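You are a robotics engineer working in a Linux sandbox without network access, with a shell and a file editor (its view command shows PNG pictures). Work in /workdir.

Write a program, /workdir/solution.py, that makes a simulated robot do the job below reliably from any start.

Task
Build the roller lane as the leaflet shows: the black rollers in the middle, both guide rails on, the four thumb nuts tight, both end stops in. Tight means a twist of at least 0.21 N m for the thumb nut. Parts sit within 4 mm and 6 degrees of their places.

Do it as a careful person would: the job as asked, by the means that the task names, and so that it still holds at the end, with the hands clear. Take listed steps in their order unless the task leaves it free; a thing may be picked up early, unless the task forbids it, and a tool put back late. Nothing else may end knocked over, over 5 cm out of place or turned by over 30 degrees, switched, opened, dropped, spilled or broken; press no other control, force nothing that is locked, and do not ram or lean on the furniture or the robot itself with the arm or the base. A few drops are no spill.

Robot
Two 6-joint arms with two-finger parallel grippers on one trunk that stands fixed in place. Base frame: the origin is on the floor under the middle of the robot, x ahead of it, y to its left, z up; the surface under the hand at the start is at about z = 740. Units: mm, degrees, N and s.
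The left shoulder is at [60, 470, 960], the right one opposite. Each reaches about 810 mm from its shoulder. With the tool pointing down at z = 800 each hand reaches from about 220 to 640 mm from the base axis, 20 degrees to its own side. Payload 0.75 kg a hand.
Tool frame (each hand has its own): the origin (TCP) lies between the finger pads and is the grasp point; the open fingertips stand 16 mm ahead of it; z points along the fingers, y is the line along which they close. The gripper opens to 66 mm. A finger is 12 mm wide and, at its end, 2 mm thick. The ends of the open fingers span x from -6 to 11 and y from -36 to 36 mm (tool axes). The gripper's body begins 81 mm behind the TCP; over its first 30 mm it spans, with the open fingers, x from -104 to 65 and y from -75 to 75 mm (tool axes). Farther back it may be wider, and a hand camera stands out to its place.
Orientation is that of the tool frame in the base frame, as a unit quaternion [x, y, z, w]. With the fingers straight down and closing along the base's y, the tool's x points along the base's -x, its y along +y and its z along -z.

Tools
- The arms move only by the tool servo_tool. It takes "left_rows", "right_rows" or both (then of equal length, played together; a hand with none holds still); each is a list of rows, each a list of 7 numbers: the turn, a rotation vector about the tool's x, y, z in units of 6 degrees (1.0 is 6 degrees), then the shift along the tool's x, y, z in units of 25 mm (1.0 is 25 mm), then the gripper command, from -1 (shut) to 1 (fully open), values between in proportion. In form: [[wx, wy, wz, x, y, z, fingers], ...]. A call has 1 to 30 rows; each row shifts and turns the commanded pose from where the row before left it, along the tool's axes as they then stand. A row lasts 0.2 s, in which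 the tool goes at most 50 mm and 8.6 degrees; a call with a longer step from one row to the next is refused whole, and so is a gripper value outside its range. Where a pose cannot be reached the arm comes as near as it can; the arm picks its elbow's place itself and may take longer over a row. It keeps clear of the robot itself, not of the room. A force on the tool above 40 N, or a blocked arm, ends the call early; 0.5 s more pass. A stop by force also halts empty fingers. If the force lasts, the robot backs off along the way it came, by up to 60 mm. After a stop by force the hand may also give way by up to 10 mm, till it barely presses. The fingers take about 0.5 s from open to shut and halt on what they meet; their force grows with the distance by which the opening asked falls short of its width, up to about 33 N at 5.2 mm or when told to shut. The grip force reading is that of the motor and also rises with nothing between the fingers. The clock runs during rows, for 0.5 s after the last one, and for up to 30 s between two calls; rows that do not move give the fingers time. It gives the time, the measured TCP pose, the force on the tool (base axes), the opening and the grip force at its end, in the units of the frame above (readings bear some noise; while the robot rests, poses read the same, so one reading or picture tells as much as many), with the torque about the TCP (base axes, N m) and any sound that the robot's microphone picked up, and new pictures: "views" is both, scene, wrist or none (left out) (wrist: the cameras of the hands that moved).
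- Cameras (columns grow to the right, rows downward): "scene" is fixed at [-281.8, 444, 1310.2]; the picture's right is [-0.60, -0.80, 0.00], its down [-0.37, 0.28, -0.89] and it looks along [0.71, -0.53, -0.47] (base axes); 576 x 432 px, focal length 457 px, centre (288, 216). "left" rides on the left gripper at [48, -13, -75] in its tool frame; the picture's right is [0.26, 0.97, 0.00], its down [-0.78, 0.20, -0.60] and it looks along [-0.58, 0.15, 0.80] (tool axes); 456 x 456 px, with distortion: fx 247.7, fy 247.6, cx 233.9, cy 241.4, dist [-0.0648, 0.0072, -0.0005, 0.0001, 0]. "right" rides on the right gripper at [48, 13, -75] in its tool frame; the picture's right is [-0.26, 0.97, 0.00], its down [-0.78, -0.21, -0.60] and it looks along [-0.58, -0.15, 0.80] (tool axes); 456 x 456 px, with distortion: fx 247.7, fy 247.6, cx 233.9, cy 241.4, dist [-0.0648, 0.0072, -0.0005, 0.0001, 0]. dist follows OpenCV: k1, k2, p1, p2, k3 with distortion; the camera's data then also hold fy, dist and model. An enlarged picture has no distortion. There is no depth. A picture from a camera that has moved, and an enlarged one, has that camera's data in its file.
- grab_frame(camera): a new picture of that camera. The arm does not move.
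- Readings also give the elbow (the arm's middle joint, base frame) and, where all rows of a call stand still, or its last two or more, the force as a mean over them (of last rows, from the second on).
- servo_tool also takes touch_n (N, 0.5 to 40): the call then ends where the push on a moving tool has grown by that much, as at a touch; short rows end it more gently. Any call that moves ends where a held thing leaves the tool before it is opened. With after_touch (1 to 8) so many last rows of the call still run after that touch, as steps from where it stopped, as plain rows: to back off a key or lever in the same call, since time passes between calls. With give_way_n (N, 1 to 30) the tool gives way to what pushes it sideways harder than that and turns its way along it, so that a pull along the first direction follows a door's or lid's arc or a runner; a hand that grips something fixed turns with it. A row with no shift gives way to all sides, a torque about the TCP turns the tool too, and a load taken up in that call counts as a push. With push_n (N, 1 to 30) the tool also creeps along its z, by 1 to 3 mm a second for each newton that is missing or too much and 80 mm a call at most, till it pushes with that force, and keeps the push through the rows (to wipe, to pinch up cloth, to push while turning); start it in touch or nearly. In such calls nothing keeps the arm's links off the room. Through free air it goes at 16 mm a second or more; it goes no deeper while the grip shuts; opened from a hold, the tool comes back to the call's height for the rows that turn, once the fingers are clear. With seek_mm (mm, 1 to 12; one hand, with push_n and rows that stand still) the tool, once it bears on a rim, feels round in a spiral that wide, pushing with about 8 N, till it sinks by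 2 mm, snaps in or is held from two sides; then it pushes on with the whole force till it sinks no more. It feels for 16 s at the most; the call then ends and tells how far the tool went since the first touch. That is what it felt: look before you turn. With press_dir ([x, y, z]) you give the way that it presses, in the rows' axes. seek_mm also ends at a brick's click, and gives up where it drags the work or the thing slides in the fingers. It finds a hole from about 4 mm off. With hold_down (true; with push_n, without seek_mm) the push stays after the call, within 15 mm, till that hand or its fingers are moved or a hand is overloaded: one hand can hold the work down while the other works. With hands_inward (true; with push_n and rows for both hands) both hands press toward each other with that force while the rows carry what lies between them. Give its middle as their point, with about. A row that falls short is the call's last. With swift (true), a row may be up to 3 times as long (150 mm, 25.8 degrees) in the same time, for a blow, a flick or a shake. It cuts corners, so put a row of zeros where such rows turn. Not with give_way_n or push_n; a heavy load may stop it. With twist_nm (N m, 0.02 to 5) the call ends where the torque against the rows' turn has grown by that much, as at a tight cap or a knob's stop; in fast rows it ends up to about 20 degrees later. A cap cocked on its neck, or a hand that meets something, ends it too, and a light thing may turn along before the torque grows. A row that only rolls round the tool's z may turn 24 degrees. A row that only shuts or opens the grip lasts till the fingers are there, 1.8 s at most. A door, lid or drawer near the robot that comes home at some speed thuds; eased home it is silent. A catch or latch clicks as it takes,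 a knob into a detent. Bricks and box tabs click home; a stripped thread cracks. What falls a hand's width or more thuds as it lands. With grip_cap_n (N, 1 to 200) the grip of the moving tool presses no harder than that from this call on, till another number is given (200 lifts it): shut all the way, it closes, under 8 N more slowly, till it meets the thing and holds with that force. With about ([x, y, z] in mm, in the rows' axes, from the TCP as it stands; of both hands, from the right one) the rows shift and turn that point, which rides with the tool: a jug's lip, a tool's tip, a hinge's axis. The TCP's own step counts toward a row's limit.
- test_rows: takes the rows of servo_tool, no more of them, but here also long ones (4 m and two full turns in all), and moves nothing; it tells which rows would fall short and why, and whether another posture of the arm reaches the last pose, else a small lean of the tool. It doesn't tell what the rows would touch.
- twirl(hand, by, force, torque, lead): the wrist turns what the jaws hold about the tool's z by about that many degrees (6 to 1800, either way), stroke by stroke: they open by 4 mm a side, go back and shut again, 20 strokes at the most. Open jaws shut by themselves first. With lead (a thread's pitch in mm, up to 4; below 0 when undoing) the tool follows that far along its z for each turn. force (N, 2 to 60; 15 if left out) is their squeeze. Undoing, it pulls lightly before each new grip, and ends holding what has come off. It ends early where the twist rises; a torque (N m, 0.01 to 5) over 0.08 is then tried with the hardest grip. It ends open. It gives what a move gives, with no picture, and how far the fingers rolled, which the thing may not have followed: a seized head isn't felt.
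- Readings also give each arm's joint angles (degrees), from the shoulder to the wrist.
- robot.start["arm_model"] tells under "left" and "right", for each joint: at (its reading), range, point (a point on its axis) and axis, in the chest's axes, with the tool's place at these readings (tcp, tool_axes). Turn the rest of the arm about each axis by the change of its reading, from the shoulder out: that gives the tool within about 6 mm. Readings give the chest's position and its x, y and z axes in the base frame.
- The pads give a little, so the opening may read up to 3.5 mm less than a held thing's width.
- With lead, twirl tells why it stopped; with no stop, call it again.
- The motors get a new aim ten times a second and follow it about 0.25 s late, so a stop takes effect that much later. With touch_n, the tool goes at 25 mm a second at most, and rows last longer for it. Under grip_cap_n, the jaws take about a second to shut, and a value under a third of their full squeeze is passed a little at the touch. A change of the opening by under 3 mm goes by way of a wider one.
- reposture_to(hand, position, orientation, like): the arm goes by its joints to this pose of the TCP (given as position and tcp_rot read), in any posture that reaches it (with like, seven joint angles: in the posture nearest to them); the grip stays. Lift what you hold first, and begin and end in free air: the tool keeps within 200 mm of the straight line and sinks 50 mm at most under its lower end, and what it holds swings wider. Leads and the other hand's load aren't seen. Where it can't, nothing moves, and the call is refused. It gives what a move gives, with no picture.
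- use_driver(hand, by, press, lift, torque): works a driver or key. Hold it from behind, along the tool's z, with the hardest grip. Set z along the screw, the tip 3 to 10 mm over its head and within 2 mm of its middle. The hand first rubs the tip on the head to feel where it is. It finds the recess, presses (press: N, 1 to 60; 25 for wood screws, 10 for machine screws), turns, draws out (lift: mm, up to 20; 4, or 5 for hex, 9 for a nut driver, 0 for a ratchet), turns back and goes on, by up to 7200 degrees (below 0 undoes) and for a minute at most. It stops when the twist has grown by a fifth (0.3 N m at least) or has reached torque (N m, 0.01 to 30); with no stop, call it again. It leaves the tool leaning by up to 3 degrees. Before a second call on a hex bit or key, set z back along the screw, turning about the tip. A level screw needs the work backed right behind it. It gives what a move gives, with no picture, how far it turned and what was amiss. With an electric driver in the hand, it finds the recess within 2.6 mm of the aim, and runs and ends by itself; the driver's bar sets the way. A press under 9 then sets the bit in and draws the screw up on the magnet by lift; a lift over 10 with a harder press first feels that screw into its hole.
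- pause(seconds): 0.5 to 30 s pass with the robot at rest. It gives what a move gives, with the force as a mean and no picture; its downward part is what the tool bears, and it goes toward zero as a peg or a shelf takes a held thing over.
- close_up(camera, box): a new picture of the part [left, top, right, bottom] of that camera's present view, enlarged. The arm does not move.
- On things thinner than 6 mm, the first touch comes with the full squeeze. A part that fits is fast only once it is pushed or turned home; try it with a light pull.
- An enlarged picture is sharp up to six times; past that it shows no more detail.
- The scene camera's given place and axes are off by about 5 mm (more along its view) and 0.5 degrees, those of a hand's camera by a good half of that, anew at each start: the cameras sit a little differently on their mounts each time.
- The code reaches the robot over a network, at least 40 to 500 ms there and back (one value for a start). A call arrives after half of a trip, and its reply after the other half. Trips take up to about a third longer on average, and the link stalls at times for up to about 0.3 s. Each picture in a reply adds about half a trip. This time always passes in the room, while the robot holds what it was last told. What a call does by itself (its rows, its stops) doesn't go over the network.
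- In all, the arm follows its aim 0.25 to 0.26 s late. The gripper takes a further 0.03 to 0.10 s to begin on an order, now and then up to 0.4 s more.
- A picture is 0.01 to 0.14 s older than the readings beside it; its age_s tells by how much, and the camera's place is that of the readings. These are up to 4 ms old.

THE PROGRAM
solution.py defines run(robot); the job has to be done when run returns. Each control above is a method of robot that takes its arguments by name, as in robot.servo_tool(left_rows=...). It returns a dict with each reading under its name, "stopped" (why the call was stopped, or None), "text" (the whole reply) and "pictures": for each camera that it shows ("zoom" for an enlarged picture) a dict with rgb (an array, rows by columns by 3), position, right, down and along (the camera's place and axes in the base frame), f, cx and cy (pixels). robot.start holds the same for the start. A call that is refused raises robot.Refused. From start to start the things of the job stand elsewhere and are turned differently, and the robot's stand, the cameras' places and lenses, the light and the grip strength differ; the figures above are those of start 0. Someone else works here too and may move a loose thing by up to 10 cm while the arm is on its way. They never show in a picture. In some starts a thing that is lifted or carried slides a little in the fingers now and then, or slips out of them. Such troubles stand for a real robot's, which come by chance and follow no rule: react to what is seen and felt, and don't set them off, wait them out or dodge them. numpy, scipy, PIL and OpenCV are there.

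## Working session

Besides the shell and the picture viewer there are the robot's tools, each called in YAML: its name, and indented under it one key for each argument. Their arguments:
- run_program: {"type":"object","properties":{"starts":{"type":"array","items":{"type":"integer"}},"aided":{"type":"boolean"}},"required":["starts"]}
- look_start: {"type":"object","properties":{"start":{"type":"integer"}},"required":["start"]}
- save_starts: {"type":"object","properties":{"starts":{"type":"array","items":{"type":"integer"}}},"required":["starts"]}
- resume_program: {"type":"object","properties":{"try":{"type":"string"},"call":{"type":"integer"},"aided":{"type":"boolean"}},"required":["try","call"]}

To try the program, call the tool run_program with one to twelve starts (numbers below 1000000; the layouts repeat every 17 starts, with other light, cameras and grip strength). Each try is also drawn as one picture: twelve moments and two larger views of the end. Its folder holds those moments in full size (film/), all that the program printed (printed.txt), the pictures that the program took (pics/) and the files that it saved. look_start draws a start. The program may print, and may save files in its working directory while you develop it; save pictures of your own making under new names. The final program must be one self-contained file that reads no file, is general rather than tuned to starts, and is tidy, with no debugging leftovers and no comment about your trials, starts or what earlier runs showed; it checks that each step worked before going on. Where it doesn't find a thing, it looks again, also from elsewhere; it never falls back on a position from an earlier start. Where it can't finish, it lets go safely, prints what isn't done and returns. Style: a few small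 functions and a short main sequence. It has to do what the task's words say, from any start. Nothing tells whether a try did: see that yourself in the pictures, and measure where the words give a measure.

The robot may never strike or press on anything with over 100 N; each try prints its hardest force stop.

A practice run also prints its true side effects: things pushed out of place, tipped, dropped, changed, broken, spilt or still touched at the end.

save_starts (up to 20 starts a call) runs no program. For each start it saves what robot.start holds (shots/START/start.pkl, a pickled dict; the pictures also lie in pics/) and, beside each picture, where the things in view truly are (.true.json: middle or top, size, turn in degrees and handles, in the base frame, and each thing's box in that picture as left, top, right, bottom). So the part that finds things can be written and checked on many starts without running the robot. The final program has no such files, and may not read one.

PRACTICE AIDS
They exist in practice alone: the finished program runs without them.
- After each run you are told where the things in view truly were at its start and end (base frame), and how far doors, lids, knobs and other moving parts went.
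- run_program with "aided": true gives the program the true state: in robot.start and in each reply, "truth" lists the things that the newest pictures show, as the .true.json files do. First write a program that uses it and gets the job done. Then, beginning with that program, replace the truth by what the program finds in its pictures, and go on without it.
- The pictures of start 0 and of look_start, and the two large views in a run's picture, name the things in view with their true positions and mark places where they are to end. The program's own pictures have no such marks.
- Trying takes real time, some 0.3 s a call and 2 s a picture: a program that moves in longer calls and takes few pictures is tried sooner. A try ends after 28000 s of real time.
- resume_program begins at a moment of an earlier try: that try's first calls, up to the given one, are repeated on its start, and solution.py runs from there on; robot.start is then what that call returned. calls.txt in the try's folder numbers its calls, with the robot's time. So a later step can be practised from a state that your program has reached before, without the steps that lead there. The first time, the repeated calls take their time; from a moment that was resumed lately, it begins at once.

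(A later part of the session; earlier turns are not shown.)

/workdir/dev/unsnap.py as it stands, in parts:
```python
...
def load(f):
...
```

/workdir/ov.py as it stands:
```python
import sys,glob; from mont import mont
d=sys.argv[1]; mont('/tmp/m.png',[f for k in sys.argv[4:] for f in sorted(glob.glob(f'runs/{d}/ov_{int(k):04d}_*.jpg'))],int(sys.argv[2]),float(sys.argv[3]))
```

```bash
cd /workdir && for s in 102 103 104 105 107 109 112 115 116; do echo == $s; grep -E "halts|HEIGHT|WRENCH|TROUBLE.*nut" runs/025_start$s/trace.txt | cut -c1-120 | awk '{printf "%s | ", $0} /WRENCH/{printf "\n"}' | cut -c1-900; echo; done
```

```text
== 102
WRENCH right 90 130 15.00 call 369 | 
HEIGHT 7.59 [err [ 0.14 -0.21 -0.01] true [  90. -150.   81.] -91.00 0] |    halts 40 [0.01 0.00 -0.01 0.01 0.01 0.02] |    halts 0.00 [0.31 0.20 0.09 0.39 0.27 0.25] |    halts 0.00 [0.32 0.19 0.08 0.31 0.24 0.28] | HEIGHT 0.11 [err [-0.   -0.15  0.51] true [  90. -150.   73.] -116.00 0] | WRENCH right 35 130 0.00 call 484 | 
HEIGHT 6.84 [err [ 0.14 -0.17 -0.76] true [ -90. -150.   81.] -92.00 0] |    halts 40 [0.04 -0.02 0.02 0.10 0.06 0.00] |    halts 0.00 [0.02 0.08 0.05 0.10 0.05 0.10] |    halts 0.00 [0.06 0.09 0.05 0.03 0.08 0.05] |    halts 0.00 [0.09 0.18 0.22 0.34 0.42 0.27] |    halts 0.00 [0.32 0.29 0.16 0.11 0.41 0.31] | HEIGHT -0.86 [err [-0.09 -0.01 -0.46] true [ -90. -150.   73.] -114.00 0] | WRENCH left 20 115 35.00 call 657 | 
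HEIGHT 7.94 [err [0.17 0.56 0.34] true [ 90. 150.  81.] -120.00 0] |    halts 40 [0.04 0.05 -0.01 0.01 0.01 0.04] |    halts 0.00 [0.38 0.23 0.10 0.39 0.40 0.31] |    halts 0.00 [0.41 0.26 0.15 0.36 0.44 0.34] | HEIGHT 0.05 [err [-0.19  0.06  0.45] true [ 90. 150.  73.] -150.00 0] | TROUBLE no hand can bring a part to the place of the near left thumb nut call 738 | TROUBLE no hand can bring a part to the place of the near left thumb nut call 740 | TROUBLE no hand can bring a part to the place of the near left thumb nut call 740 | TROUBLE no hand can bring a part to the place of the near left thumb nut call 740 | TROUBLE no hand can bring a part to the place of the near left thumb nut call 740 | TROUBLE no hand can bring a part to the place of the near left thumb nut call 740 | TROUBLE no hand can bring a part to the place of the near left thumb nut call 740 | TROUBLE no hand can bring a 

== 103
WRENCH right 65 85 42.00 call 384 | 
HEIGHT 7.36 [err [ 0.15  0.05 -0.24] true [  90. -150.   81.] 165.00 0] |    halts 40 [0.02 0.01 0.02 0.03 0.09 0.04] |    halts 0.00 [0.28 0.57 0.40 0.44 0.31 0.43] |    halts 0.00 [0.29 0.41 0.47 0.47 0.34 0.37] | HEIGHT 0.08 [err [ 0.07 -0.27  0.48] true [  90. -150.   73.] 134.00 0] | WRENCH right 30 130 0.00 call 515 | 
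HEIGHT 7.55 [err [ 0.09 -0.25 -0.05] true [ -90. -150.   81.] -93.00 0] |    halts 40 [0.00 0.00 -0.04 -0.01 -0.04 0.00] |    halts 0.00 [0.43 0.34 0.25 0.11 0.39 0.46] |    halts 0.00 [0.40 0.33 0.30 0.16 0.32 0.39] | HEIGHT -0.06 [err [0.22 0.   0.34] true [ -90. -150.   73.] -122.00 0] | WRENCH left 355 50 48.00 call 668 | 
HEIGHT 7.70 [err [-0.48  0.05  0.1 ] true [ 90. 150.  81.] -75.00 0] |    halts 40 [0.06 0.03 0.05 0.05 0.04 0.00] |    halts 0.00 [0.18 0.36 0.42 0.37 0.31 0.25] |    halts 0.00 [0.36 0.23 0.46 0.43 0.39 0.30] | HEIGHT 0.50 [err [-0.29 -0.47  0.9 ] true [ 90. 150.  73.] -105.00 0] | WRENCH left 105 130 0.00 call 881 | 
HEIGHT 8.96 [err [-0.07 -0.63  1.35] true [-90. 150.  81.] -78.00 0] |    halts 40 [0.00 0.00 0.03 0.02 0.04 0.01] |    halts 0.00 [0.25 0.40 0.24 0.21 0.39 0.38] |    halts 0.00 [0.28 0.37 0.30 0.21 0.30 0.50] | HEIGHT 1.54 [err [-0.22 -0.73  1.94] true [-90. 150.  73.] -110.00 0] | TROUBLE the near left thumb nut is not tight yet call 961 | WRENCH left 10 130 25.00 call 965 | 
HEIGHT 1.14 [err [-0.14  0.42  1.54] true [-90. 150.  73.] -110.00 0] |    halts 40 [-0.05 0.01 0.00 0.04 0.05 0.05] |    halts 0.00 [0.49 0.35 0.24 0.15 0.47 0.38] |    halts 0.00 [0.43 0.37 0.31 0.20 0.40 0.44] | HEIGHT 1.28 [err [-0.2  -0.07  1.68] true [-90. 150.  73.] -114.00 0] | 

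== 104
WRENCH right 85 130 15.00 call 373 | 
HEIGHT 7.69 [err [-0.5   0.14  0.09] true [  90. -150.   81.] -13.00 0] |    halts 40 [-0.03 0.00 0.03 0.00 -0.01 -0.02] |    halts 0.00 [0.38 0.34 0.22 0.12 0.34 0.34] |    halts 0.00 [0.35 0.27 0.24 -0.06 0.26 0.35] | HEIGHT 0.15 [err [-0.18 -0.02  0.55] true [  90. -150.   73.] -40.00 0] | WRENCH right 25 130 0.00 call 490 | 
HEIGHT 7.37 [err [ 0.07 -0.09 -0.23] true [ -90. -150.   81.] 36.00 0] |    halts 40 [0.01 -0.01 0.04 0.04 -0.02 -0.02] |    halts 0.00 [0.14 0.40 0.32 0.26 0.17 0.23] |    halts 0.00 [0.13 0.33 0.30 0.21 0.12 0.24] | HEIGHT -0.33 [err [ 0.02 -0.02  0.07] true [ -90. -150.   73.] 13.00 0] | WRENCH left 355 65 42.00 call 634 | 
HEIGHT 7.35 [err [ 0.27  0.08 -0.25] true [ 90. 150.  81.] -52.00 0] |    halts 40 [0.04 0.03 -0.04 -0.01 0.09 0.04] |    halts 0.00 [0.28 0.37 0.48 0.32 0.26 0.24] |    halts 0.00 [0.22 0.25 0.34 0.38 0.32 0.23] | HEIGHT -0.25 [err [-0.03  0.17  0.15] true [ 90. 150.  73.] -78.00 0] | WRENCH left 300 130 0.00 call 778 | 
HEIGHT 7.36 [err [ 0.05  0.04 -0.24] true [-90. 150.  81.] -126.00 0] |    halts 40 [0.01 0.00 -0.02 0.01 0.03 0.01] |    halts 0.00 [0.13 0.15 0.28 0.35 0.36 0.30] |    halts 0.00 [0.33 0.23 0.18 0.21 0.38 0.17] | HEIGHT -0.03 [err [-0.01  0.13  0.37] true [-90. 150.  73.] -147.00 0] | 

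== 105
WRENCH right 70 90 42.00 call 364 | 
HEIGHT 7.71 [err [ 0.27 -0.2   0.11] true [  90. -150.   81.] 67.00 0] |    halts 40 [0.03 0.03 -0.01 0.07 0.07 0.04] |    halts 0.00 [0.46 0.30 0.18 0.52 0.41 0.32] |    halts 0.00 [0.42 0.27 0.16 0.57 0.39 0.36] | HEIGHT 0.22 [err [0.08 0.   0.62] true [  90. -150.   73.] 35.00 0] | WRENCH right 25 130 0.00 call 492 | 
HEIGHT 7.43 [err [ 0.03  0.04 -0.17] true [ -90. -150.   81.] 57.00 0] |    halts 40 [-0.01 0.01 0.00 0.06 0.00 0.00] |    halts 0.00 [0.36 0.23 0.11 0.43 0.46 0.22] |    halts 0.00 [0.38 0.21 0.07 0.39 0.52 0.16] | HEIGHT -0.03 [err [-0.07  0.13  0.37] true [ -90. -150.   73.] 30.00 0] | WRENCH left 355 50 48.00 call 642 | 
HEIGHT 7.85 [err [-0.33 -0.02  0.25] true [ 90. 150.  81.] 33.00 0] |    halts 40 [0.06 0.05 -0.03 0.02 0.06 0.11] |    halts 0.00 [0.59 0.46 0.18 0.12 0.51 0.58] |    halts 0.00 [0.47 0.56 0.26 0.16 0.48 0.65] | HEIGHT 0.15 [err [ 0.07 -0.2   0.55] true [ 90. 150.  73.] 1.00 0] | WRENCH left 105 130 0.00 call 837 | 
HEIGHT 8.23 [err [-0.26 -0.06  0.63] true [-90. 150.  81.] 16.00 0] |    halts 40 [0.02 0.02 -0.02 0.02 0.02 -0.03] |    halts 0.00 [0.51 0.45 0.32 0.36 0.40 0.20] |    halts 0.00 [0.40 0.35 0.30 0.07 0.39 0.47] | HEIGHT 0.51 [err [ 0.09 -0.43  0.91] true [-90. 150.  73.] -16.00 0] | 

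== 107
WRENCH right 160 130 0.00 call 374 | 
HEIGHT 7.59 [err [-0.19  0.21 -0.01] true [  90. -150.   81.] -64.00 0] |    halts 40 [-0.01 -0.01 -0.01 0.04 0.05 0.02] |    halts 0.00 [0.17 0.51 0.63 0.47 0.30 0.29] |    halts 0.00 [0.30 0.29 0.56 0.52 0.43 0.56] | HEIGHT 0.20 [err [-0.16  0.07  0.59] true [  90. -150.   73.] -95.00 0] | WRENCH right 30 130 0.00 call 485 | 
HEIGHT 7.60 [err [-0.09 -0.1   0.  ] true [ -90. -150.   81.] 24.00 0] |    halts 40 [0.06 0.05 0.00 -0.04 0.02 -0.02] |    halts 0.00 [0.28 0.62 0.50 0.35 0.25 0.52] |    halts 0.00 [0.31 0.49 0.49 0.28 0.20 0.48] | HEIGHT -0.03 [err [-0.09  0.03  0.37] true [ -90. -150.   73.] -8.00 0] | WRENCH left 10 95 42.00 call 631 | 
HEIGHT 7.56 [err [ 0.24  0.13 -0.04] true [ 90. 150.  81.] 120.00 0] |    halts 40 [0.02 0.03 -0.04 0.04 0.05 0.07] |    halts 0.00 [0.62 0.51 0.32 0.20 0.64 0.53] |    halts 0.00 [0.52 0.52 0.36 0.23 0.51 0.61] | HEIGHT 0.18 [err [-0.14 -0.11  0.58] true [ 90. 150.  73.] 83.00 0] | WRENCH left 0 130 0.00 call 758 | 
HEIGHT 8.88 [err [-0.02  0.09  1.28] true [-90. 150.  81.] 174.00 0] | TROUBLE the fingers lost the nut call 805 | WRENCH left 0 130 0.00 call 807 | 
HEIGHT 1.52 [err [0.05 0.05 1.92] true [-90. 150.  73.] 143.00 0] |    halts 40 [0.05 0.03 -0.02 0.03 0.01 0.01] |    halts 0.00 [0.12 0.52 0.50 0.42 0.20 0.44] |    halts 0.00 [0.22 0.45 0.52 0.41 0.25 0.41] | HEIGHT 1.50 [err [0.12 0.08 1.9 ] true [-90. 150.  73.] 140.00 0] | TROUBLE the near left thumb nut is not tight yet call 849 | WRENCH left 0 130 0.00 call 851 | 
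HEIGHT 1.50 [err [0.03 0.16 1.9 ] true [-90. 150.  73.] 140.00 0] | TROUBLE the fingers lost the nut call 862 | WRENCH left 0 130 25.00 call 864 | 
HEIGHT 1.57 [err [0.1  0.1  1.97] true [-90. 150.  73.] 139.00 0] |    halts 40 [-0.04 0.01 0.04 0.04 0.01 0.04] |    halts 0.00 [0.16 0.39 0.61 0.45 0.34 0.38] |    halts 0.00 [0.17 0.32 0.69 0.45 0.33 0.39] | HEIGHT 1.38 [err [-0.26  0.44  1.78] true [-90. 150.  73.] 137.00 0] | TROUBLE the near left thumb nut is not tight yet call 901 | WRENCH left 0 130 25.00 call 903 | 
HEIGHT 1.51 [err [-0.33  0.26  1.91] true [-90. 150.  73.] 137.00 0] |    halts 40 [-0.05 0.00 -0.01 0.01 0.03 0.05] |    halts 0.00 [0.25 0.26 0.66 0.47 0.40 0.22] |    halts 0.00 [0.27 0.33 0.62 0.50 0.41 0.20] | HEIGHT 1.44 [err [-0.35  0.42  1.84] true [-90. 150.  73.] 134.00 0] | TROUBLE the near left thumb nut is not tight yet call 937 | WRENCH left 0 130 0.00 call 939 | 
HEIGHT 1.47 [err [-0.28  0.3   1.87] true [-90. 150.  73.] 134.00 0] |    halts 40 [0.02 0.03 -0.03 0.03 0.00 0.02] |    halts 0.00 [0.40 0.31 0.42 0.55 0.40 0.27] |    halts 0.00 [0.34 0.25 0.35 0.54 0.38 0.29] | HEIGHT 1.49 [err [0.02 0.27 1.89] true [-90. 150.  73.] 131.00 0] | TROUBLE the near left thumb nut is not tight yet call 987 | WRENCH left 0 130 35.00 call 989 | 
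HEIGHT 1.56 [err [0.03 0.16 1.96] true [-90. 150.  73.] 131.00 0] |    halts 40 [0.00 0.05 0.03 0.08 0.01 0.05] |    halts 0.00 [0.33 0.21 0.50 0.58 0.52 0.44] |    halts 0.00 [0.34 0.15 0.44 0.58 0.48 0.40] | HEIGHT 0.49 [err [-0.23  0.06  0.89] true [-90. 150.  73.] 129.00 0] | 

== 109
WRENCH right 95 130 15.00 call 388 | 
HEIGHT 7.80 [err [ 0.04 -0.08  0.2 ] true [  90. -150.   81.] -21.00 0] |    halts 40 [0.00 -0.02 -0.01 -0.01 0.01 0.05] |    halts 0.00 [0.48 0.37 0.25 0.29 0.65 0.44] |    halts 0.00 [0.59 0.39 0.30 0.25 0.58 0.46] | HEIGHT 0.38 [err [-0.14 -0.13  0.78] true [  90. -150.   73.] -55.00 0] | WRENCH right 35 130 0.00 call 501 | 
HEIGHT 7.03 [err [-0.13 -0.22 -0.57] true [ -90. -150.   81.] 159.00 0] |    halts 40 [-0.02 -0.01 0.10 0.08 0.03 0.00] |    halts 0.00 [0.12 0.09 0.08 0.03 0.10 0.12] |    halts 0.00 [0.17 0.20 0.37 0.55 0.42 0.33] |    halts 0.00 [0.44 0.31 0.18 0.41 0.46 0.32] | HEIGHT -0.68 [err [-0.09 -0.07 -0.28] true [ -90. -150.   73.] 130.00 0] | WRENCH left 25 125 25.00 call 651 | 
HEIGHT 8.23 [err [0.02 0.3  0.62] true [ 90. 150.  81.] -142.00 0] |    halts 40 [0.00 -0.03 -0.04 0.03 0.01 0.05] |    halts 0.00 [0.44 0.29 0.26 0.49 0.49 0.33] |    halts 0.00 [0.42 0.34 0.16 0.51 0.50 0.39] | HEIGHT 0.76 [err [-0.11  0.01  1.16] true [ 90. 150.  73.] -178.00 0] | WRENCH left 0 130 0.00 call 767 | 
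HEIGHT 7.85 [err [0.01 0.07 0.25] true [-90. 150.  81.] -64.00 0] |    halts 40 [0.02 0.06 0.00 0.00 -0.03 0.01] |    halts 0.00 [0.44 0.46 0.30 0.23 0.33 0.47] |    halts 0.00 [0.27 0.48 0.36 0.28 0.35 0.62] | HEIGHT 0.50 [err [-0.05 -0.02  0.9 ] true [-90. 150.  73.] -94.00 0] | 

== 112
WRENCH right 80 50 42.00 call 420 | 
HEIGHT 7.77 [err [-0.37  0.06  0.17] true [  90. -150.   81.] 102.00 0] |    halts 40 [0.01 0.05 0.10 0.08 0.03 0.01] |    halts 0.00 [0.51 0.35 0.25 0.62 0.47 0.31] |    halts 0.00 [0.50 0.33 0.25 0.61 0.46 0.36] | HEIGHT 0.38 [err [-0.32 -0.1   0.78] true [  90. -150.   73.] 65.00 0] | WRENCH right 35 130 0.00 call 585 | 
HEIGHT 7.52 [err [ 0.12 -0.05 -0.08] true [ -90. -150.   81.] -156.00 0] |    halts 40 [0.01 -0.02 0.01 0.04 -0.02 0.01] |    halts 0.00 [0.27 0.49 0.45 0.40 0.25 0.39] |    halts 0.00 [0.21 0.37 0.47 0.37 0.24 0.33] | HEIGHT -0.28 [err [-0.21 -0.25  0.12] true [ -90. -150.   73.] 174.00 0] | WRENCH left 30 115 25.00 call 693 | 
HEIGHT 8.37 [err [-0.   -0.17  0.77] true [ 90. 150.  81.] 83.00 0] |    halts 40 [-0.01 0.02 -0.01 0.04 0.03 0.03] |    halts 0.00 [0.38 0.21 0.37 0.48 0.43 0.24] |    halts 0.00 [0.41 0.22 0.44 0.54 0.36 0.34] | HEIGHT 0.34 [err [ 0.19 -0.03  0.74] true [ 90. 150.  73.] 48.00 0] | WRENCH left 0 130 0.00 call 857 | 
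HEIGHT 8.08 [err [-0.26 -0.3   0.48] true [-90. 150.  81.] -19.00 0] |    halts 40 [0.04 0.01 0.01 -0.02 0.01 0.00] |    halts 0.00 [0.28 0.19 0.42 0.45 0.43 0.24] |    halts 0.00 [0.32 0.17 0.38 0.48 0.37 0.25] | HEIGHT 0.70 [err [ 0.01 -0.09  1.1 ] true [-90. 150.  73.] -48.00 0] | 

== 115
WRENCH right 55 50 48.00 call 450 | 
HEIGHT 7.61 [err [ 0.2  -0.31  0.01] true [  90. -150.   81.] 88.00 0] |    halts 40 [0.06 0.01 0.00 0.02 0.03 0.03] |    halts 0.00 [0.34 0.57 0.32 0.28 0.33 0.58] |    halts 0.00 [0.36 0.64 0.39 0.31 0.30 0.63] | HEIGHT 0.05 [err [ 0.43 -0.27  0.45] true [  90. -150.   73.] 56.00 0] | WRENCH right 25 130 0.00 call 606 | 
HEIGHT 7.50 [err [-0.15 -0.17 -0.1 ] true [ -90. -150.   81.] -93.00 0] |    halts 40 [0.02 0.11 0.03 0.01 0.07 0.02] |    halts 0.00 [0.31 0.26 0.16 0.40 0.41 0.26] |    halts 0.00 [0.35 0.30 0.20 0.36 0.45 0.34] | HEIGHT -0.06 [err [-0.27  0.06  0.34] true [ -90. -150.   73.] -121.00 0] | WRENCH left 20 90 48.00 call 716 | 
HEIGHT 8.03 [err [-0.07  0.29  0.43] true [ 90. 150.  81.] 78.00 0] |    halts 40 [0.13 0.06 -0.05 0.04 0.02 0.11] |    halts 0.00 [0.43 0.30 0.29 0.50 0.44 0.36] |    halts 0.00 [0.41 0.29 0.17 0.50 0.43 0.35] | HEIGHT 0.40 [err [0.06 0.14 0.8 ] true [ 90. 150.  73.] 46.00 0] | WRENCH left 0 130 0.00 call 886 | 
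HEIGHT 7.64 [err [-0.14 -0.05  0.04] true [-90. 150.  81.] -79.00 0] |    halts 40 [0.01 0.05 -0.03 -0.02 0.00 0.00] |    halts 0.00 [0.29 0.16 0.41 0.37 0.33 0.20] |    halts 0.00 [0.30 0.12 0.41 0.40 0.31 0.20] | HEIGHT 0.14 [err [-0.08  0.07  0.54] true [-90. 150.  73.] -108.00 0] | 

== 116
WRENCH right 105 125 35.00 call 348 | 
HEIGHT 7.65 [err [-0.3  -0.05  0.05] true [  90. -150.   81.] 123.00 0] |    halts 40 [0.04 0.03 0.01 -0.01 0.06 0.06] |    halts 0.00 [0.17 0.46 0.42 0.31 0.25 0.34] |    halts 0.00 [0.23 0.35 0.46 0.39 0.25 0.38] | HEIGHT 0.14 [err [ 0.06 -0.23  0.54] true [  90. -150.   73.] 93.00 0] | WRENCH right 50 130 0.00 call 450 | 
HEIGHT 7.42 [err [ 0.1   0.22 -0.18] true [ -90. -150.   81.] 169.00 0] |    halts 40 [0.02 -0.01 0.04 0.00 0.00 -0.02] |    halts 0.00 [0.35 0.25 0.16 0.29 0.41 0.35] |    halts 0.00 [0.37 0.29 0.18 0.25 0.47 0.37] | HEIGHT -0.15 [err [ 0.03 -0.01  0.25] true [ -90. -150.   73.] 142.00 0] | WRENCH left 330 130 0.00 call 601 | 
HEIGHT 7.77 [err [-0.   -0.12  0.17] true [ 90. 150.  81.] 22.00 0] |    halts 40 [0.05 -0.01 0.04 -0.01 -0.02 0.05] |    halts 0.00 [0.34 0.35 0.33 0.17 0.28 0.44] |    halts 0.00 [0.36 0.40 0.33 0.23 0.27 0.43] | HEIGHT 0.34 [err [-0.06  0.12  0.74] true [ 90. 150.  73.] -5.00 0] | WRENCH left 0 130 0.00 call 746 | 
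HEIGHT 7.68 [err [-0.16  0.03  0.08] true [-90. 150.  81.] -133.00 0] | TROUBLE the fingers lost the nut call 757 | WRENCH left 0 130 0.00 call 759 | 
HEIGHT 7.15 [err [-0.1  -0.1   0.55] true [-90. 150.  80.] 94.00 0] |    halts 40 [-0.03 0.00 0.07 -0.01 0.05 0.09] |    halts 0.00 [0.18 0.34 0.37 0.36 0.15 0.33] |    halts 0.00 [0.21 0.26 0.40 0.27 0.21 0.30] | HEIGHT 0.16 [err [-0.15 -0.05  0.56] true [-90. 150.  73.] -162.00 0] | 
```

```bash
cd /workdir && python3 - <<'E'
import pickle,numpy as np
np.set_printoptions(precision=1,suppress=True,linewidth=200)
for s in (114,102):
    d=pickle.load(open(f'/workdir/runs/025_start{s}/start.pkl','rb'))
    print(d['arm_model']['right']['range'],d['arm_model']['left']['range'])
L=pickle.load(open('/workdir/runs/025_start114/log.pkl','rb'))
for l in L:
    if 368<=l['n']<=388:
        r=l['right']; print(l['n'],l['tool'],r['rows'],'c',r['c'],'q',r['q'],'tg',r['target'])
print()
L=pickle.load(open('/workdir/runs/025_start103/log.pkl','rb'))
for l in L:
    if 958<=l['n']<=968:
        r=l['left']; print(l['n'],l['tool'],r['rows'],'c',r['c'],'q',r['q'],'tg',r['target'])
E
cp solution.py lib.py; grep -n "STOP\|TROUBLE" runs/025_start116/trace.txt | head -8;  grep -n -B12 "TROUBLE the fingers lost" runs/025_start116/trace.txt | cut -c1-160;  grep -n -B7 "TROUBLE the fingers lost" runs/025_start107/trace.txt | cut -c1-160
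```

```text
[[-175.0, 175.0], [-104.0, 70.0], [0.0, 0.0], [2.0, 178.0], [-175.0, 175.0], [-105.0, 126.0], [-175.0, 175.0]] [[-175.0, 175.0], [-104.0, 70.0], [0.0, 0.0], [2.0, 178.0], [-175.0, 175.0], [-105.0, 126.0], [-175.0, 175.0]]
[[-175.0, 175.0], [-104.0, 70.0], [0.0, 0.0], [2.0, 178.0], [-175.0, 175.0], [-105.0, 126.0], [-175.0, 175.0]] [[-175.0, 175.0], [-104.0, 70.0], [0.0, 0.0], [2.0, 178.0], [-175.0, 175.0], [-105.0, 126.0], [-175.0, 175.0]]
368 servo_tool 6 c [ 33.   48.3  45.3   1.8  83.3 127. ] q [ 33.   50.5  47.6   1.7  82.4 126.9] tg [ 33.   51.2  45.9   1.6  83.1 127.1]
373 servo_tool 0 c [ 33.   48.3  45.3   1.8  83.3 127. ] q [ 33.   50.   47.5   1.8  82.3 126.9] tg [ 33.   51.2  45.9   1.6  83.1 127.1]
374 servo_tool 2 c [ 33.   51.1  46.9   1.8  81.5 127. ] q [ 33.   50.6  49.2   1.7  80.4 126.9] tg [ 33.   51.6  46.9   1.6  81.8 127.1]
377 servo_tool 30 c [  33.6   51.8   44.7    1.8   82.9 -142.2] q [ 33.3  51.4  47.5   1.9  81.4 175. ] tg [  33.4   52.4   45.4    1.7   82.7 -142.3]
378 reposture_to 0 c [  33.6   51.8   44.7    1.8   82.9 -142.2] q [ 33.3  51.4  47.4   1.9  81.4 175. ] tg [  33.4   52.4   45.4    1.7   82.7 -142.3]
379 reposture_to 0 c [ 33.3  51.4  47.4   1.9  81.4 175. ] q [ 33.3  51.4  47.5   1.9  81.3 175. ] tg [ 33.3  51.4  47.4   1.9  81.4 175. ]
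380 servo_tool 2 c [ 33.3  49.7  47.2   1.9  81.2 175. ] q [ 33.3  51.4  47.6   1.9  81.2 175. ] tg [ 33.3  51.4  47.5   1.9  81.3 175. ]
381 servo_tool 6 c [ 33.3  47.2  42.7   1.9  86.9 175. ] q [ 33.3  50.2  43.4   1.9  86.5 175. ] tg [ 33.3  50.2  43.4   1.9  86.7 175. ]
382 servo_tool 6 c [ 33.3  50.8  47.4   1.9  81.3 175. ] q [ 33.3  51.6  46.5   1.9  82.1 175.1] tg [ 33.3  51.3  47.4   1.9  81.5 175. ]
385 servo_tool 23 c [  33.6   51.8   45.1    1.6   82.6 -142.2] q [ 33.3  51.8  46.4   1.8  82.2 175.3] tg [  33.4   52.3   45.7    1.7   82.4 -142.3]
386 reposture_to 0 c [  33.6   51.8   45.1    1.6   82.6 -142.2] q [ 33.3  51.8  46.4   1.8  82.1 175.3] tg [  33.4   52.3   45.7    1.7   82.4 -142.3]
387 reposture_to 0 c [ 33.3  51.8  46.4   1.8  82.1 175.3] q [ 33.4  51.7  46.7   1.8  81.9 175.3] tg [ 33.3  51.8  46.4   1.8  82.1 175.3]
388 servo_tool 2 c [ 33.4  50.   46.4   1.8  81.9 175. ] q [ 33.3  51.7  47.    1.8  81.7 175.3] tg [ 33.4  51.7  46.7   1.8  81.9 175.3]

958 servo_tool 9 c [ -41.3   52.2   46.5    0.    78.5 -104. ] q [ -39.8   57.2   42.1   -0.2   81.2 -101.8] tg [ -39.5   56.    44.6   -0.2   79.2 -102. ]
959 servo_tool 4 c [ -40.9   50.9   44.1    0.1   82.  -104.1] q [ -39.3   56.3   39.6   -0.2   85.  -102.3] tg [ -39.5   54.7   42.7   -0.2   82.3 -102. ]
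962 servo_tool 2 c [ -39.3   54.6   39.3   -0.2   85.  -102.3] q [ -38.    57.4   34.4   -0.2   88.  -100.9] tg [ -39.3   56.3   39.6   -0.2   85.  -102.3]
963 servo_tool 9 c [ -37.8   57.4   26.1   -0.2   95.4 -100.8] q [-36.6  64.8  13.9  -0.2 101.4 -99.6] tg [ -38.    57.9   26.7   -0.2   95.2 -100.9]
964 reposture_to 0 c [-36.6  64.8  13.9  -0.2 101.4 -99.6] q [-36.6  63.6  16.   -0.2 100.2 -99.6] tg [-36.6  64.8  13.9  -0.2 101.4 -99.6]
965 reposture_to 0 c [-36.6  63.   13.6  -0.2 101.3 -99.6] q [-36.6  64.1  15.1  -0.2 100.7 -99.6] tg [-36.6  64.8  13.9  -0.2 101.4 -99.6]
967 servo_tool 24 c [-37.2  34.3  79.4 -12.1  40.   24.9] q [-37.2  37.2  79.6 -12.1  39.9  24.6] tg [-37.1  37.   79.4 -12.   40.2  24.8]
140:TROUBLE a steel has left its place call 191
202:TROUBLE the left hand was stopped call 264
208:TROUBLE the left hand was stopped call 270
460:   STOP 754 servo_tool stopped in row 1 (left hand): the force on the tool passed its limit at 47 N (the readings are from after the stop); the commanded pose is now the measured one
462:TROUBLE the fingers lost the nut call 757
612:TROUBLE the stop does not go in call 880
692:TROUBLE the stop does not sit right call 932
702:TROUBLE things are not where they were call 939
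450-   down 7.1 h 13.5 lag 7.0 stalls 0 [ 0.57 -0.26]
451-   down 4.6 h 11.5 lag 7.0 stalls 0 [ 0.49 -0.08]
452-   down 2.1 h 10.0 lag 7.0 stalls 0 [ 0.31 -0.1 ]
453-   down -0.4 h 7.8 lag 7.0 stalls 0 [ 0.  -0.1]
454-locate nut [-0.2  -0.06 -0.77 -0.44  0.46  0.08] [[0.88 98] [0.94 68] [0.94 81]]
455-PLACED near left thumb nut [0.21 -1.77 0.63] [err [-0.13 -0.03  0.13] true [-90. 150.  81.] -133.00 0]
456-WRENCH left 0 130 0.00 call 746
457-travel right 25 0.00 [ 1.24 -1.87  0.68 -0.17  0.37  1.14]
458-locate nut [-0.02  0.05 -0.05 -0.03  0.05  0.  ] [[0.86 97] [0.94 63]]
459-HEIGHT 7.68 [err [-0.16  0.03  0.08] true [-90. 150.  81.] -133.00 0]
460-   STOP 754 servo_tool stopped in row 1 (left hand): the force on the tool passed its limit at 47 N (the readings are from after the stop); the commanded po
461-   TEXT 757 [stops so far: 1, the hardest at 47 N]
462:TROUBLE the fingers lost the nut call 757
466-   stroke h 3.9 len 130 op 26.4 twist 0.09 lag -0.7 [ 1.25  0.96 -0.29]
467-   stroke h 3.5 len 130 op 26.1 twist 0.08 lag -0.3 [1.03 0.64 0.65]
468-   stroke h 3.0 len 130 op 26.9 twist 0.04 lag -0.3 [1.24 0.24 0.51]
469-   stroke h 2.6 len 130 op 26.6 twist 0.04 lag -0.5 [1.37 0.83 0.89]
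470-   stroke h 2.1 len 130 op 26.4 twist 0.11 lag -0.6 [1.28 0.4  1.14]
471-   stroke h 1.7 len 130 op 26.8 twist 0.31 lag -1.1 [2.01 1.42 1.49]
472-   stroke h 1.2 len 130 op 26.2 twist 0.30 lag -0.7 [5.18 5.26 0.15]
473:TROUBLE the fingers lost the nut call 805
--
490-HEIGHT 1.50 [err [0.12 0.08 1.9 ] true [-90. 150.  73.] 140.00 0]
491-TROUBLE the near left thumb nut is not tight yet call 849
492-WRENCH left 0 130 0.00 call 851
493-travel left 6 0.00 [ 0.29  2.4  -4.5  -0.55  2.35  0.24]
494-locate nut [ 0.04  0.13 -0.   -0.16 -0.07  0.  ] [[0.64 111] [0.87 54]]
495-HEIGHT 1.50 [err [0.03 0.16 1.9 ] true [-90. 150.  73.] 140.00 0]
496-   STOP 860 servo_tool stopped in row 21 (left hand): the held thing left the tool; the commanded pose is now the measured one
497:TROUBLE the fingers lost the nut call 862
```

```bash
cd /workdir && sed -n '/near guide rail.*call 288/,/call 328/p' runs/025_start117/trace.txt | cut -c1-170; python3 ov.py 025_start117 3 1.0 $(ls runs/025_start117 | grep -E "snap_0(29|30|31).*locate" | sed 's/snap_0*//;s/_.*//' | head -1); ls runs/025_start117 | grep -E "snap_0(29|30|31|33)"
```

```text
MOVE right rail [221.89  18.49 741.64] -> near guide rail [-90.   0.  60.] cost 1.43 grip 2.50 0.00 tilt 0.00 call 288
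travel left 21 0.00 [-0.38 -0.31  0.05  0.21  0.17 -0.21]
travel right 18 0.00 [-0.02 -0.2   0.49  0.08 -0.45 -0.12]
sight rail [ 0.03 -0.18 -0.16  0.02 -0.52  0.24] [0.94 156] [err [ -0.02 -17.85   1.48] true [-224.   53.   18.] 90.00 0]
sight rail [ 0.01  0.11 -0.89  0.03 -0.34  0.01] [0.96 160] [err [  0.06 -17.74   0.59] true [-224.   53.   18.] 90.00 0]
gripped rail [-1.19  0.02 -0.7  -0.01 -0.25 -0.03] 6.60
travel right 13 0.00 [-0.22  0.51 -0.93 -0.24  0.32 -0.02]
travel left 23 0.00 [-0.13 -0.38 -0.01  0.29 -0.05 -0.45]
locate rail [ 1.67 -0.46  0.31 -0.76 -0.43 -0.19] [[0.75 92] [0.66 124] [0.81 83]]
in hand [err [ -0.09 -16.43   0.7 ] true [-86.  17. 115.] 90.00 0]
   down 34.0 h 35.1 lag -3.0 stalls 0 [-1.32 -1.2  -0.81 -1.19]
   down 29.0 h 27.1 lag 1.1 stalls 0 [ 1.6  -0.63  1.97 -0.63]
   down 26.5 h 25.6 lag -1.9 stalls 0 [ 0.22 -0.    0.16 -0.  ]
   down 24.0 h 22.8 lag -0.8 stalls 0 [-0.87  0.52 -1.82  0.53]
   down 24.0 h 22.3 lag -0.8 stalls 0 [ 0.21 -1.    0.97 -0.99]
   down 24.0 h 20.1 lag -0.8 stalls 0 [ 1.69 -0.34  2.32 -0.34]
   down 21.5 h 20.0 lag -0.8 stalls 0 [ 1.59 -0.34  2.22 -0.34]
   down 19.0 h 19.8 lag -0.8 stalls 0 [ 0.08 -1.28 -0.17 -1.28]
   down 16.5 h 19.8 lag -0.8 stalls 0 [ 0.25 -1.43 -0.43 -1.42]
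   down 14.0 h 19.9 lag -0.8 stalls 0 [ 0.11 -1.58 -0.59 -1.57]
   down 12.8 h 19.9 lag -0.8 stalls 1 [-0.21 -1.48 -0.48 -1.47]
   down 12.8 h 19.8 lag -0.8 stalls 2 [-1.2   0.27 -0.11  0.28]
   down 12.6 h 19.8 lag -0.8 stalls 3 [-0.77  0.47 -0.5   0.47]
   down 12.6 h 19.8 lag -0.8 stalls 4 [-0.46  1.07 -0.27  1.07]
   down 12.6 h 19.5 lag -0.8 stalls 5 [-0.51  0.87 -1.14  0.87]
   down 12.3 h 19.2 lag -0.8 stalls 6 [-0.23  1.76 -0.87  1.76]
   down 12.0 h 19.2 lag -0.8 stalls 7 [-1.08  0.41 -1.67  0.41]
   down 12.0 h 19.0 lag -0.8 stalls 8 [-0.53  0.85 -1.19  0.85]
TROUBLE the rail does not go in call 327
MOVE right rail [355.91 -20.46 855.03] -> near guide rail [-90.   0.  60.] cost 0.00 grip 1.62 -0.29 tilt 0.00 call 328
snap_0293_confirm.pkl
snap_0296_confirm.pkl
snap_0308_locate.pkl
snap_0337_locate.pkl
```

```bash
cd /workdir && python3 ov.py 025_start117 3 1.0 293 296 308; grep -E "know rail" runs/025_start117/trace.txt | cut -c1-200; grep -E "^locate rail|in hand|hunted" runs/025_start117/trace.txt | tail -22 | cut -c1-150
```

```text
   know rail [-167.31    9.24   -0.14] [ 0.44  0.36 88.08] [err [-0.15  0.22 -0.15] true [-167.    9.   18.] -92.00 0]
   know rail [-224.28   35.23    1.72] [  0.07   1.82 -89.93] [err [  0.07 -18.14   1.72] true [-224.   53.   18.] 90.00 0]
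in hand [err [ -0.24 -15.24  -0.45] true [-88.  17. 117.] 90.00 1]
locate rail [ 1.39 -0.28  1.06 -0.09 -0.13 -0.06] [[0.73 84] [0.68 120] [0.76 89]]
in hand [err [  0.23 -14.19   0.35] true [-87.  15. 115.] 90.00 1]
locate rail [ 3.49 -0.55  0.9   1.62 -0.11 -0.07] [[0.78 79] [0.68 121] [0.72 134]]
in hand [err [  0.55 -10.41  -0.2 ] true [-88.  15. 118.] 90.00 1]
locate rail [-0.1   0.16  1.13 -0.53 -0.86  0.38] [[0.78 82] [0.64 123] [0.00 0]]
  hunted [-4.84 -1.07 -0.29  0.81  2.91 -3.38] [[0.26 76] [0.68 117] [0.00 40]]
  hunted [-5.11 -0.02  0.73  1.39  2.68 -3.17] [[0.11 76] [0.67 115] [0.00 31]]
  hunted [-7.38 -1.47 -0.34 -1.57  3.38 -3.82] [[0.20 76] [0.82 115] [0.00 45]]
in hand [err [ 0.17 -9.69  0.41] true [-89.  12. 117.] 90.00 1]
locate rail [-0.23 -0.05  1.29  0.18 -0.92  0.05] [[0.78 80] [0.64 121] [0.00 0]]
  hunted [-5.24 -0.44  0.83 -0.16  2.53 -3.49] [[0.16 81] [0.83 115] [0.00 34]]
  hunted [-11.34  -0.01   2.82  -8.06   6.51  -6.28] [[0.10 81] [0.39 111] [0.00 44]]
  hunted [-0.49 -1.46 -0.38  1.73  2.05 -2.87] [[0.36 81] [0.71 114] [0.00 34]]
in hand [err [-0.59 -9.42 -0.32] true [-88.   9. 117.] 90.00 0]
locate rail [ 0.05 -0.32  1.21 -0.6  -0.39 -0.44] [[0.77 81] [0.68 121] [0.80 85]]
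in hand [err [-0.01 -9.72  0.18] true [-88.  10. 116.] 90.00 0]
locate rail [ 0.37 -0.24  0.64  0.94 -0.12 -0.2 ] [[0.85 92] [0.70 118] [0.68 140]]
in hand [err [ 0.6  -9.29 -0.08] true [-86.  11. 117.] 90.00 0]
locate rail [ 9.43  0.12  1.83 -0.7  -1.88 -0.01] [[1.00 92] [0.58 79] [0.76 148]]
in hand [err [-0.52  0.39  0.45] true [-163.   59.   37.] 90.00 2]
locate rail [ 1.15 -0.61 -0.15 -0.12  0.1   0.21] [[1.00 139] [0.44 82] [0.86 111]]
```

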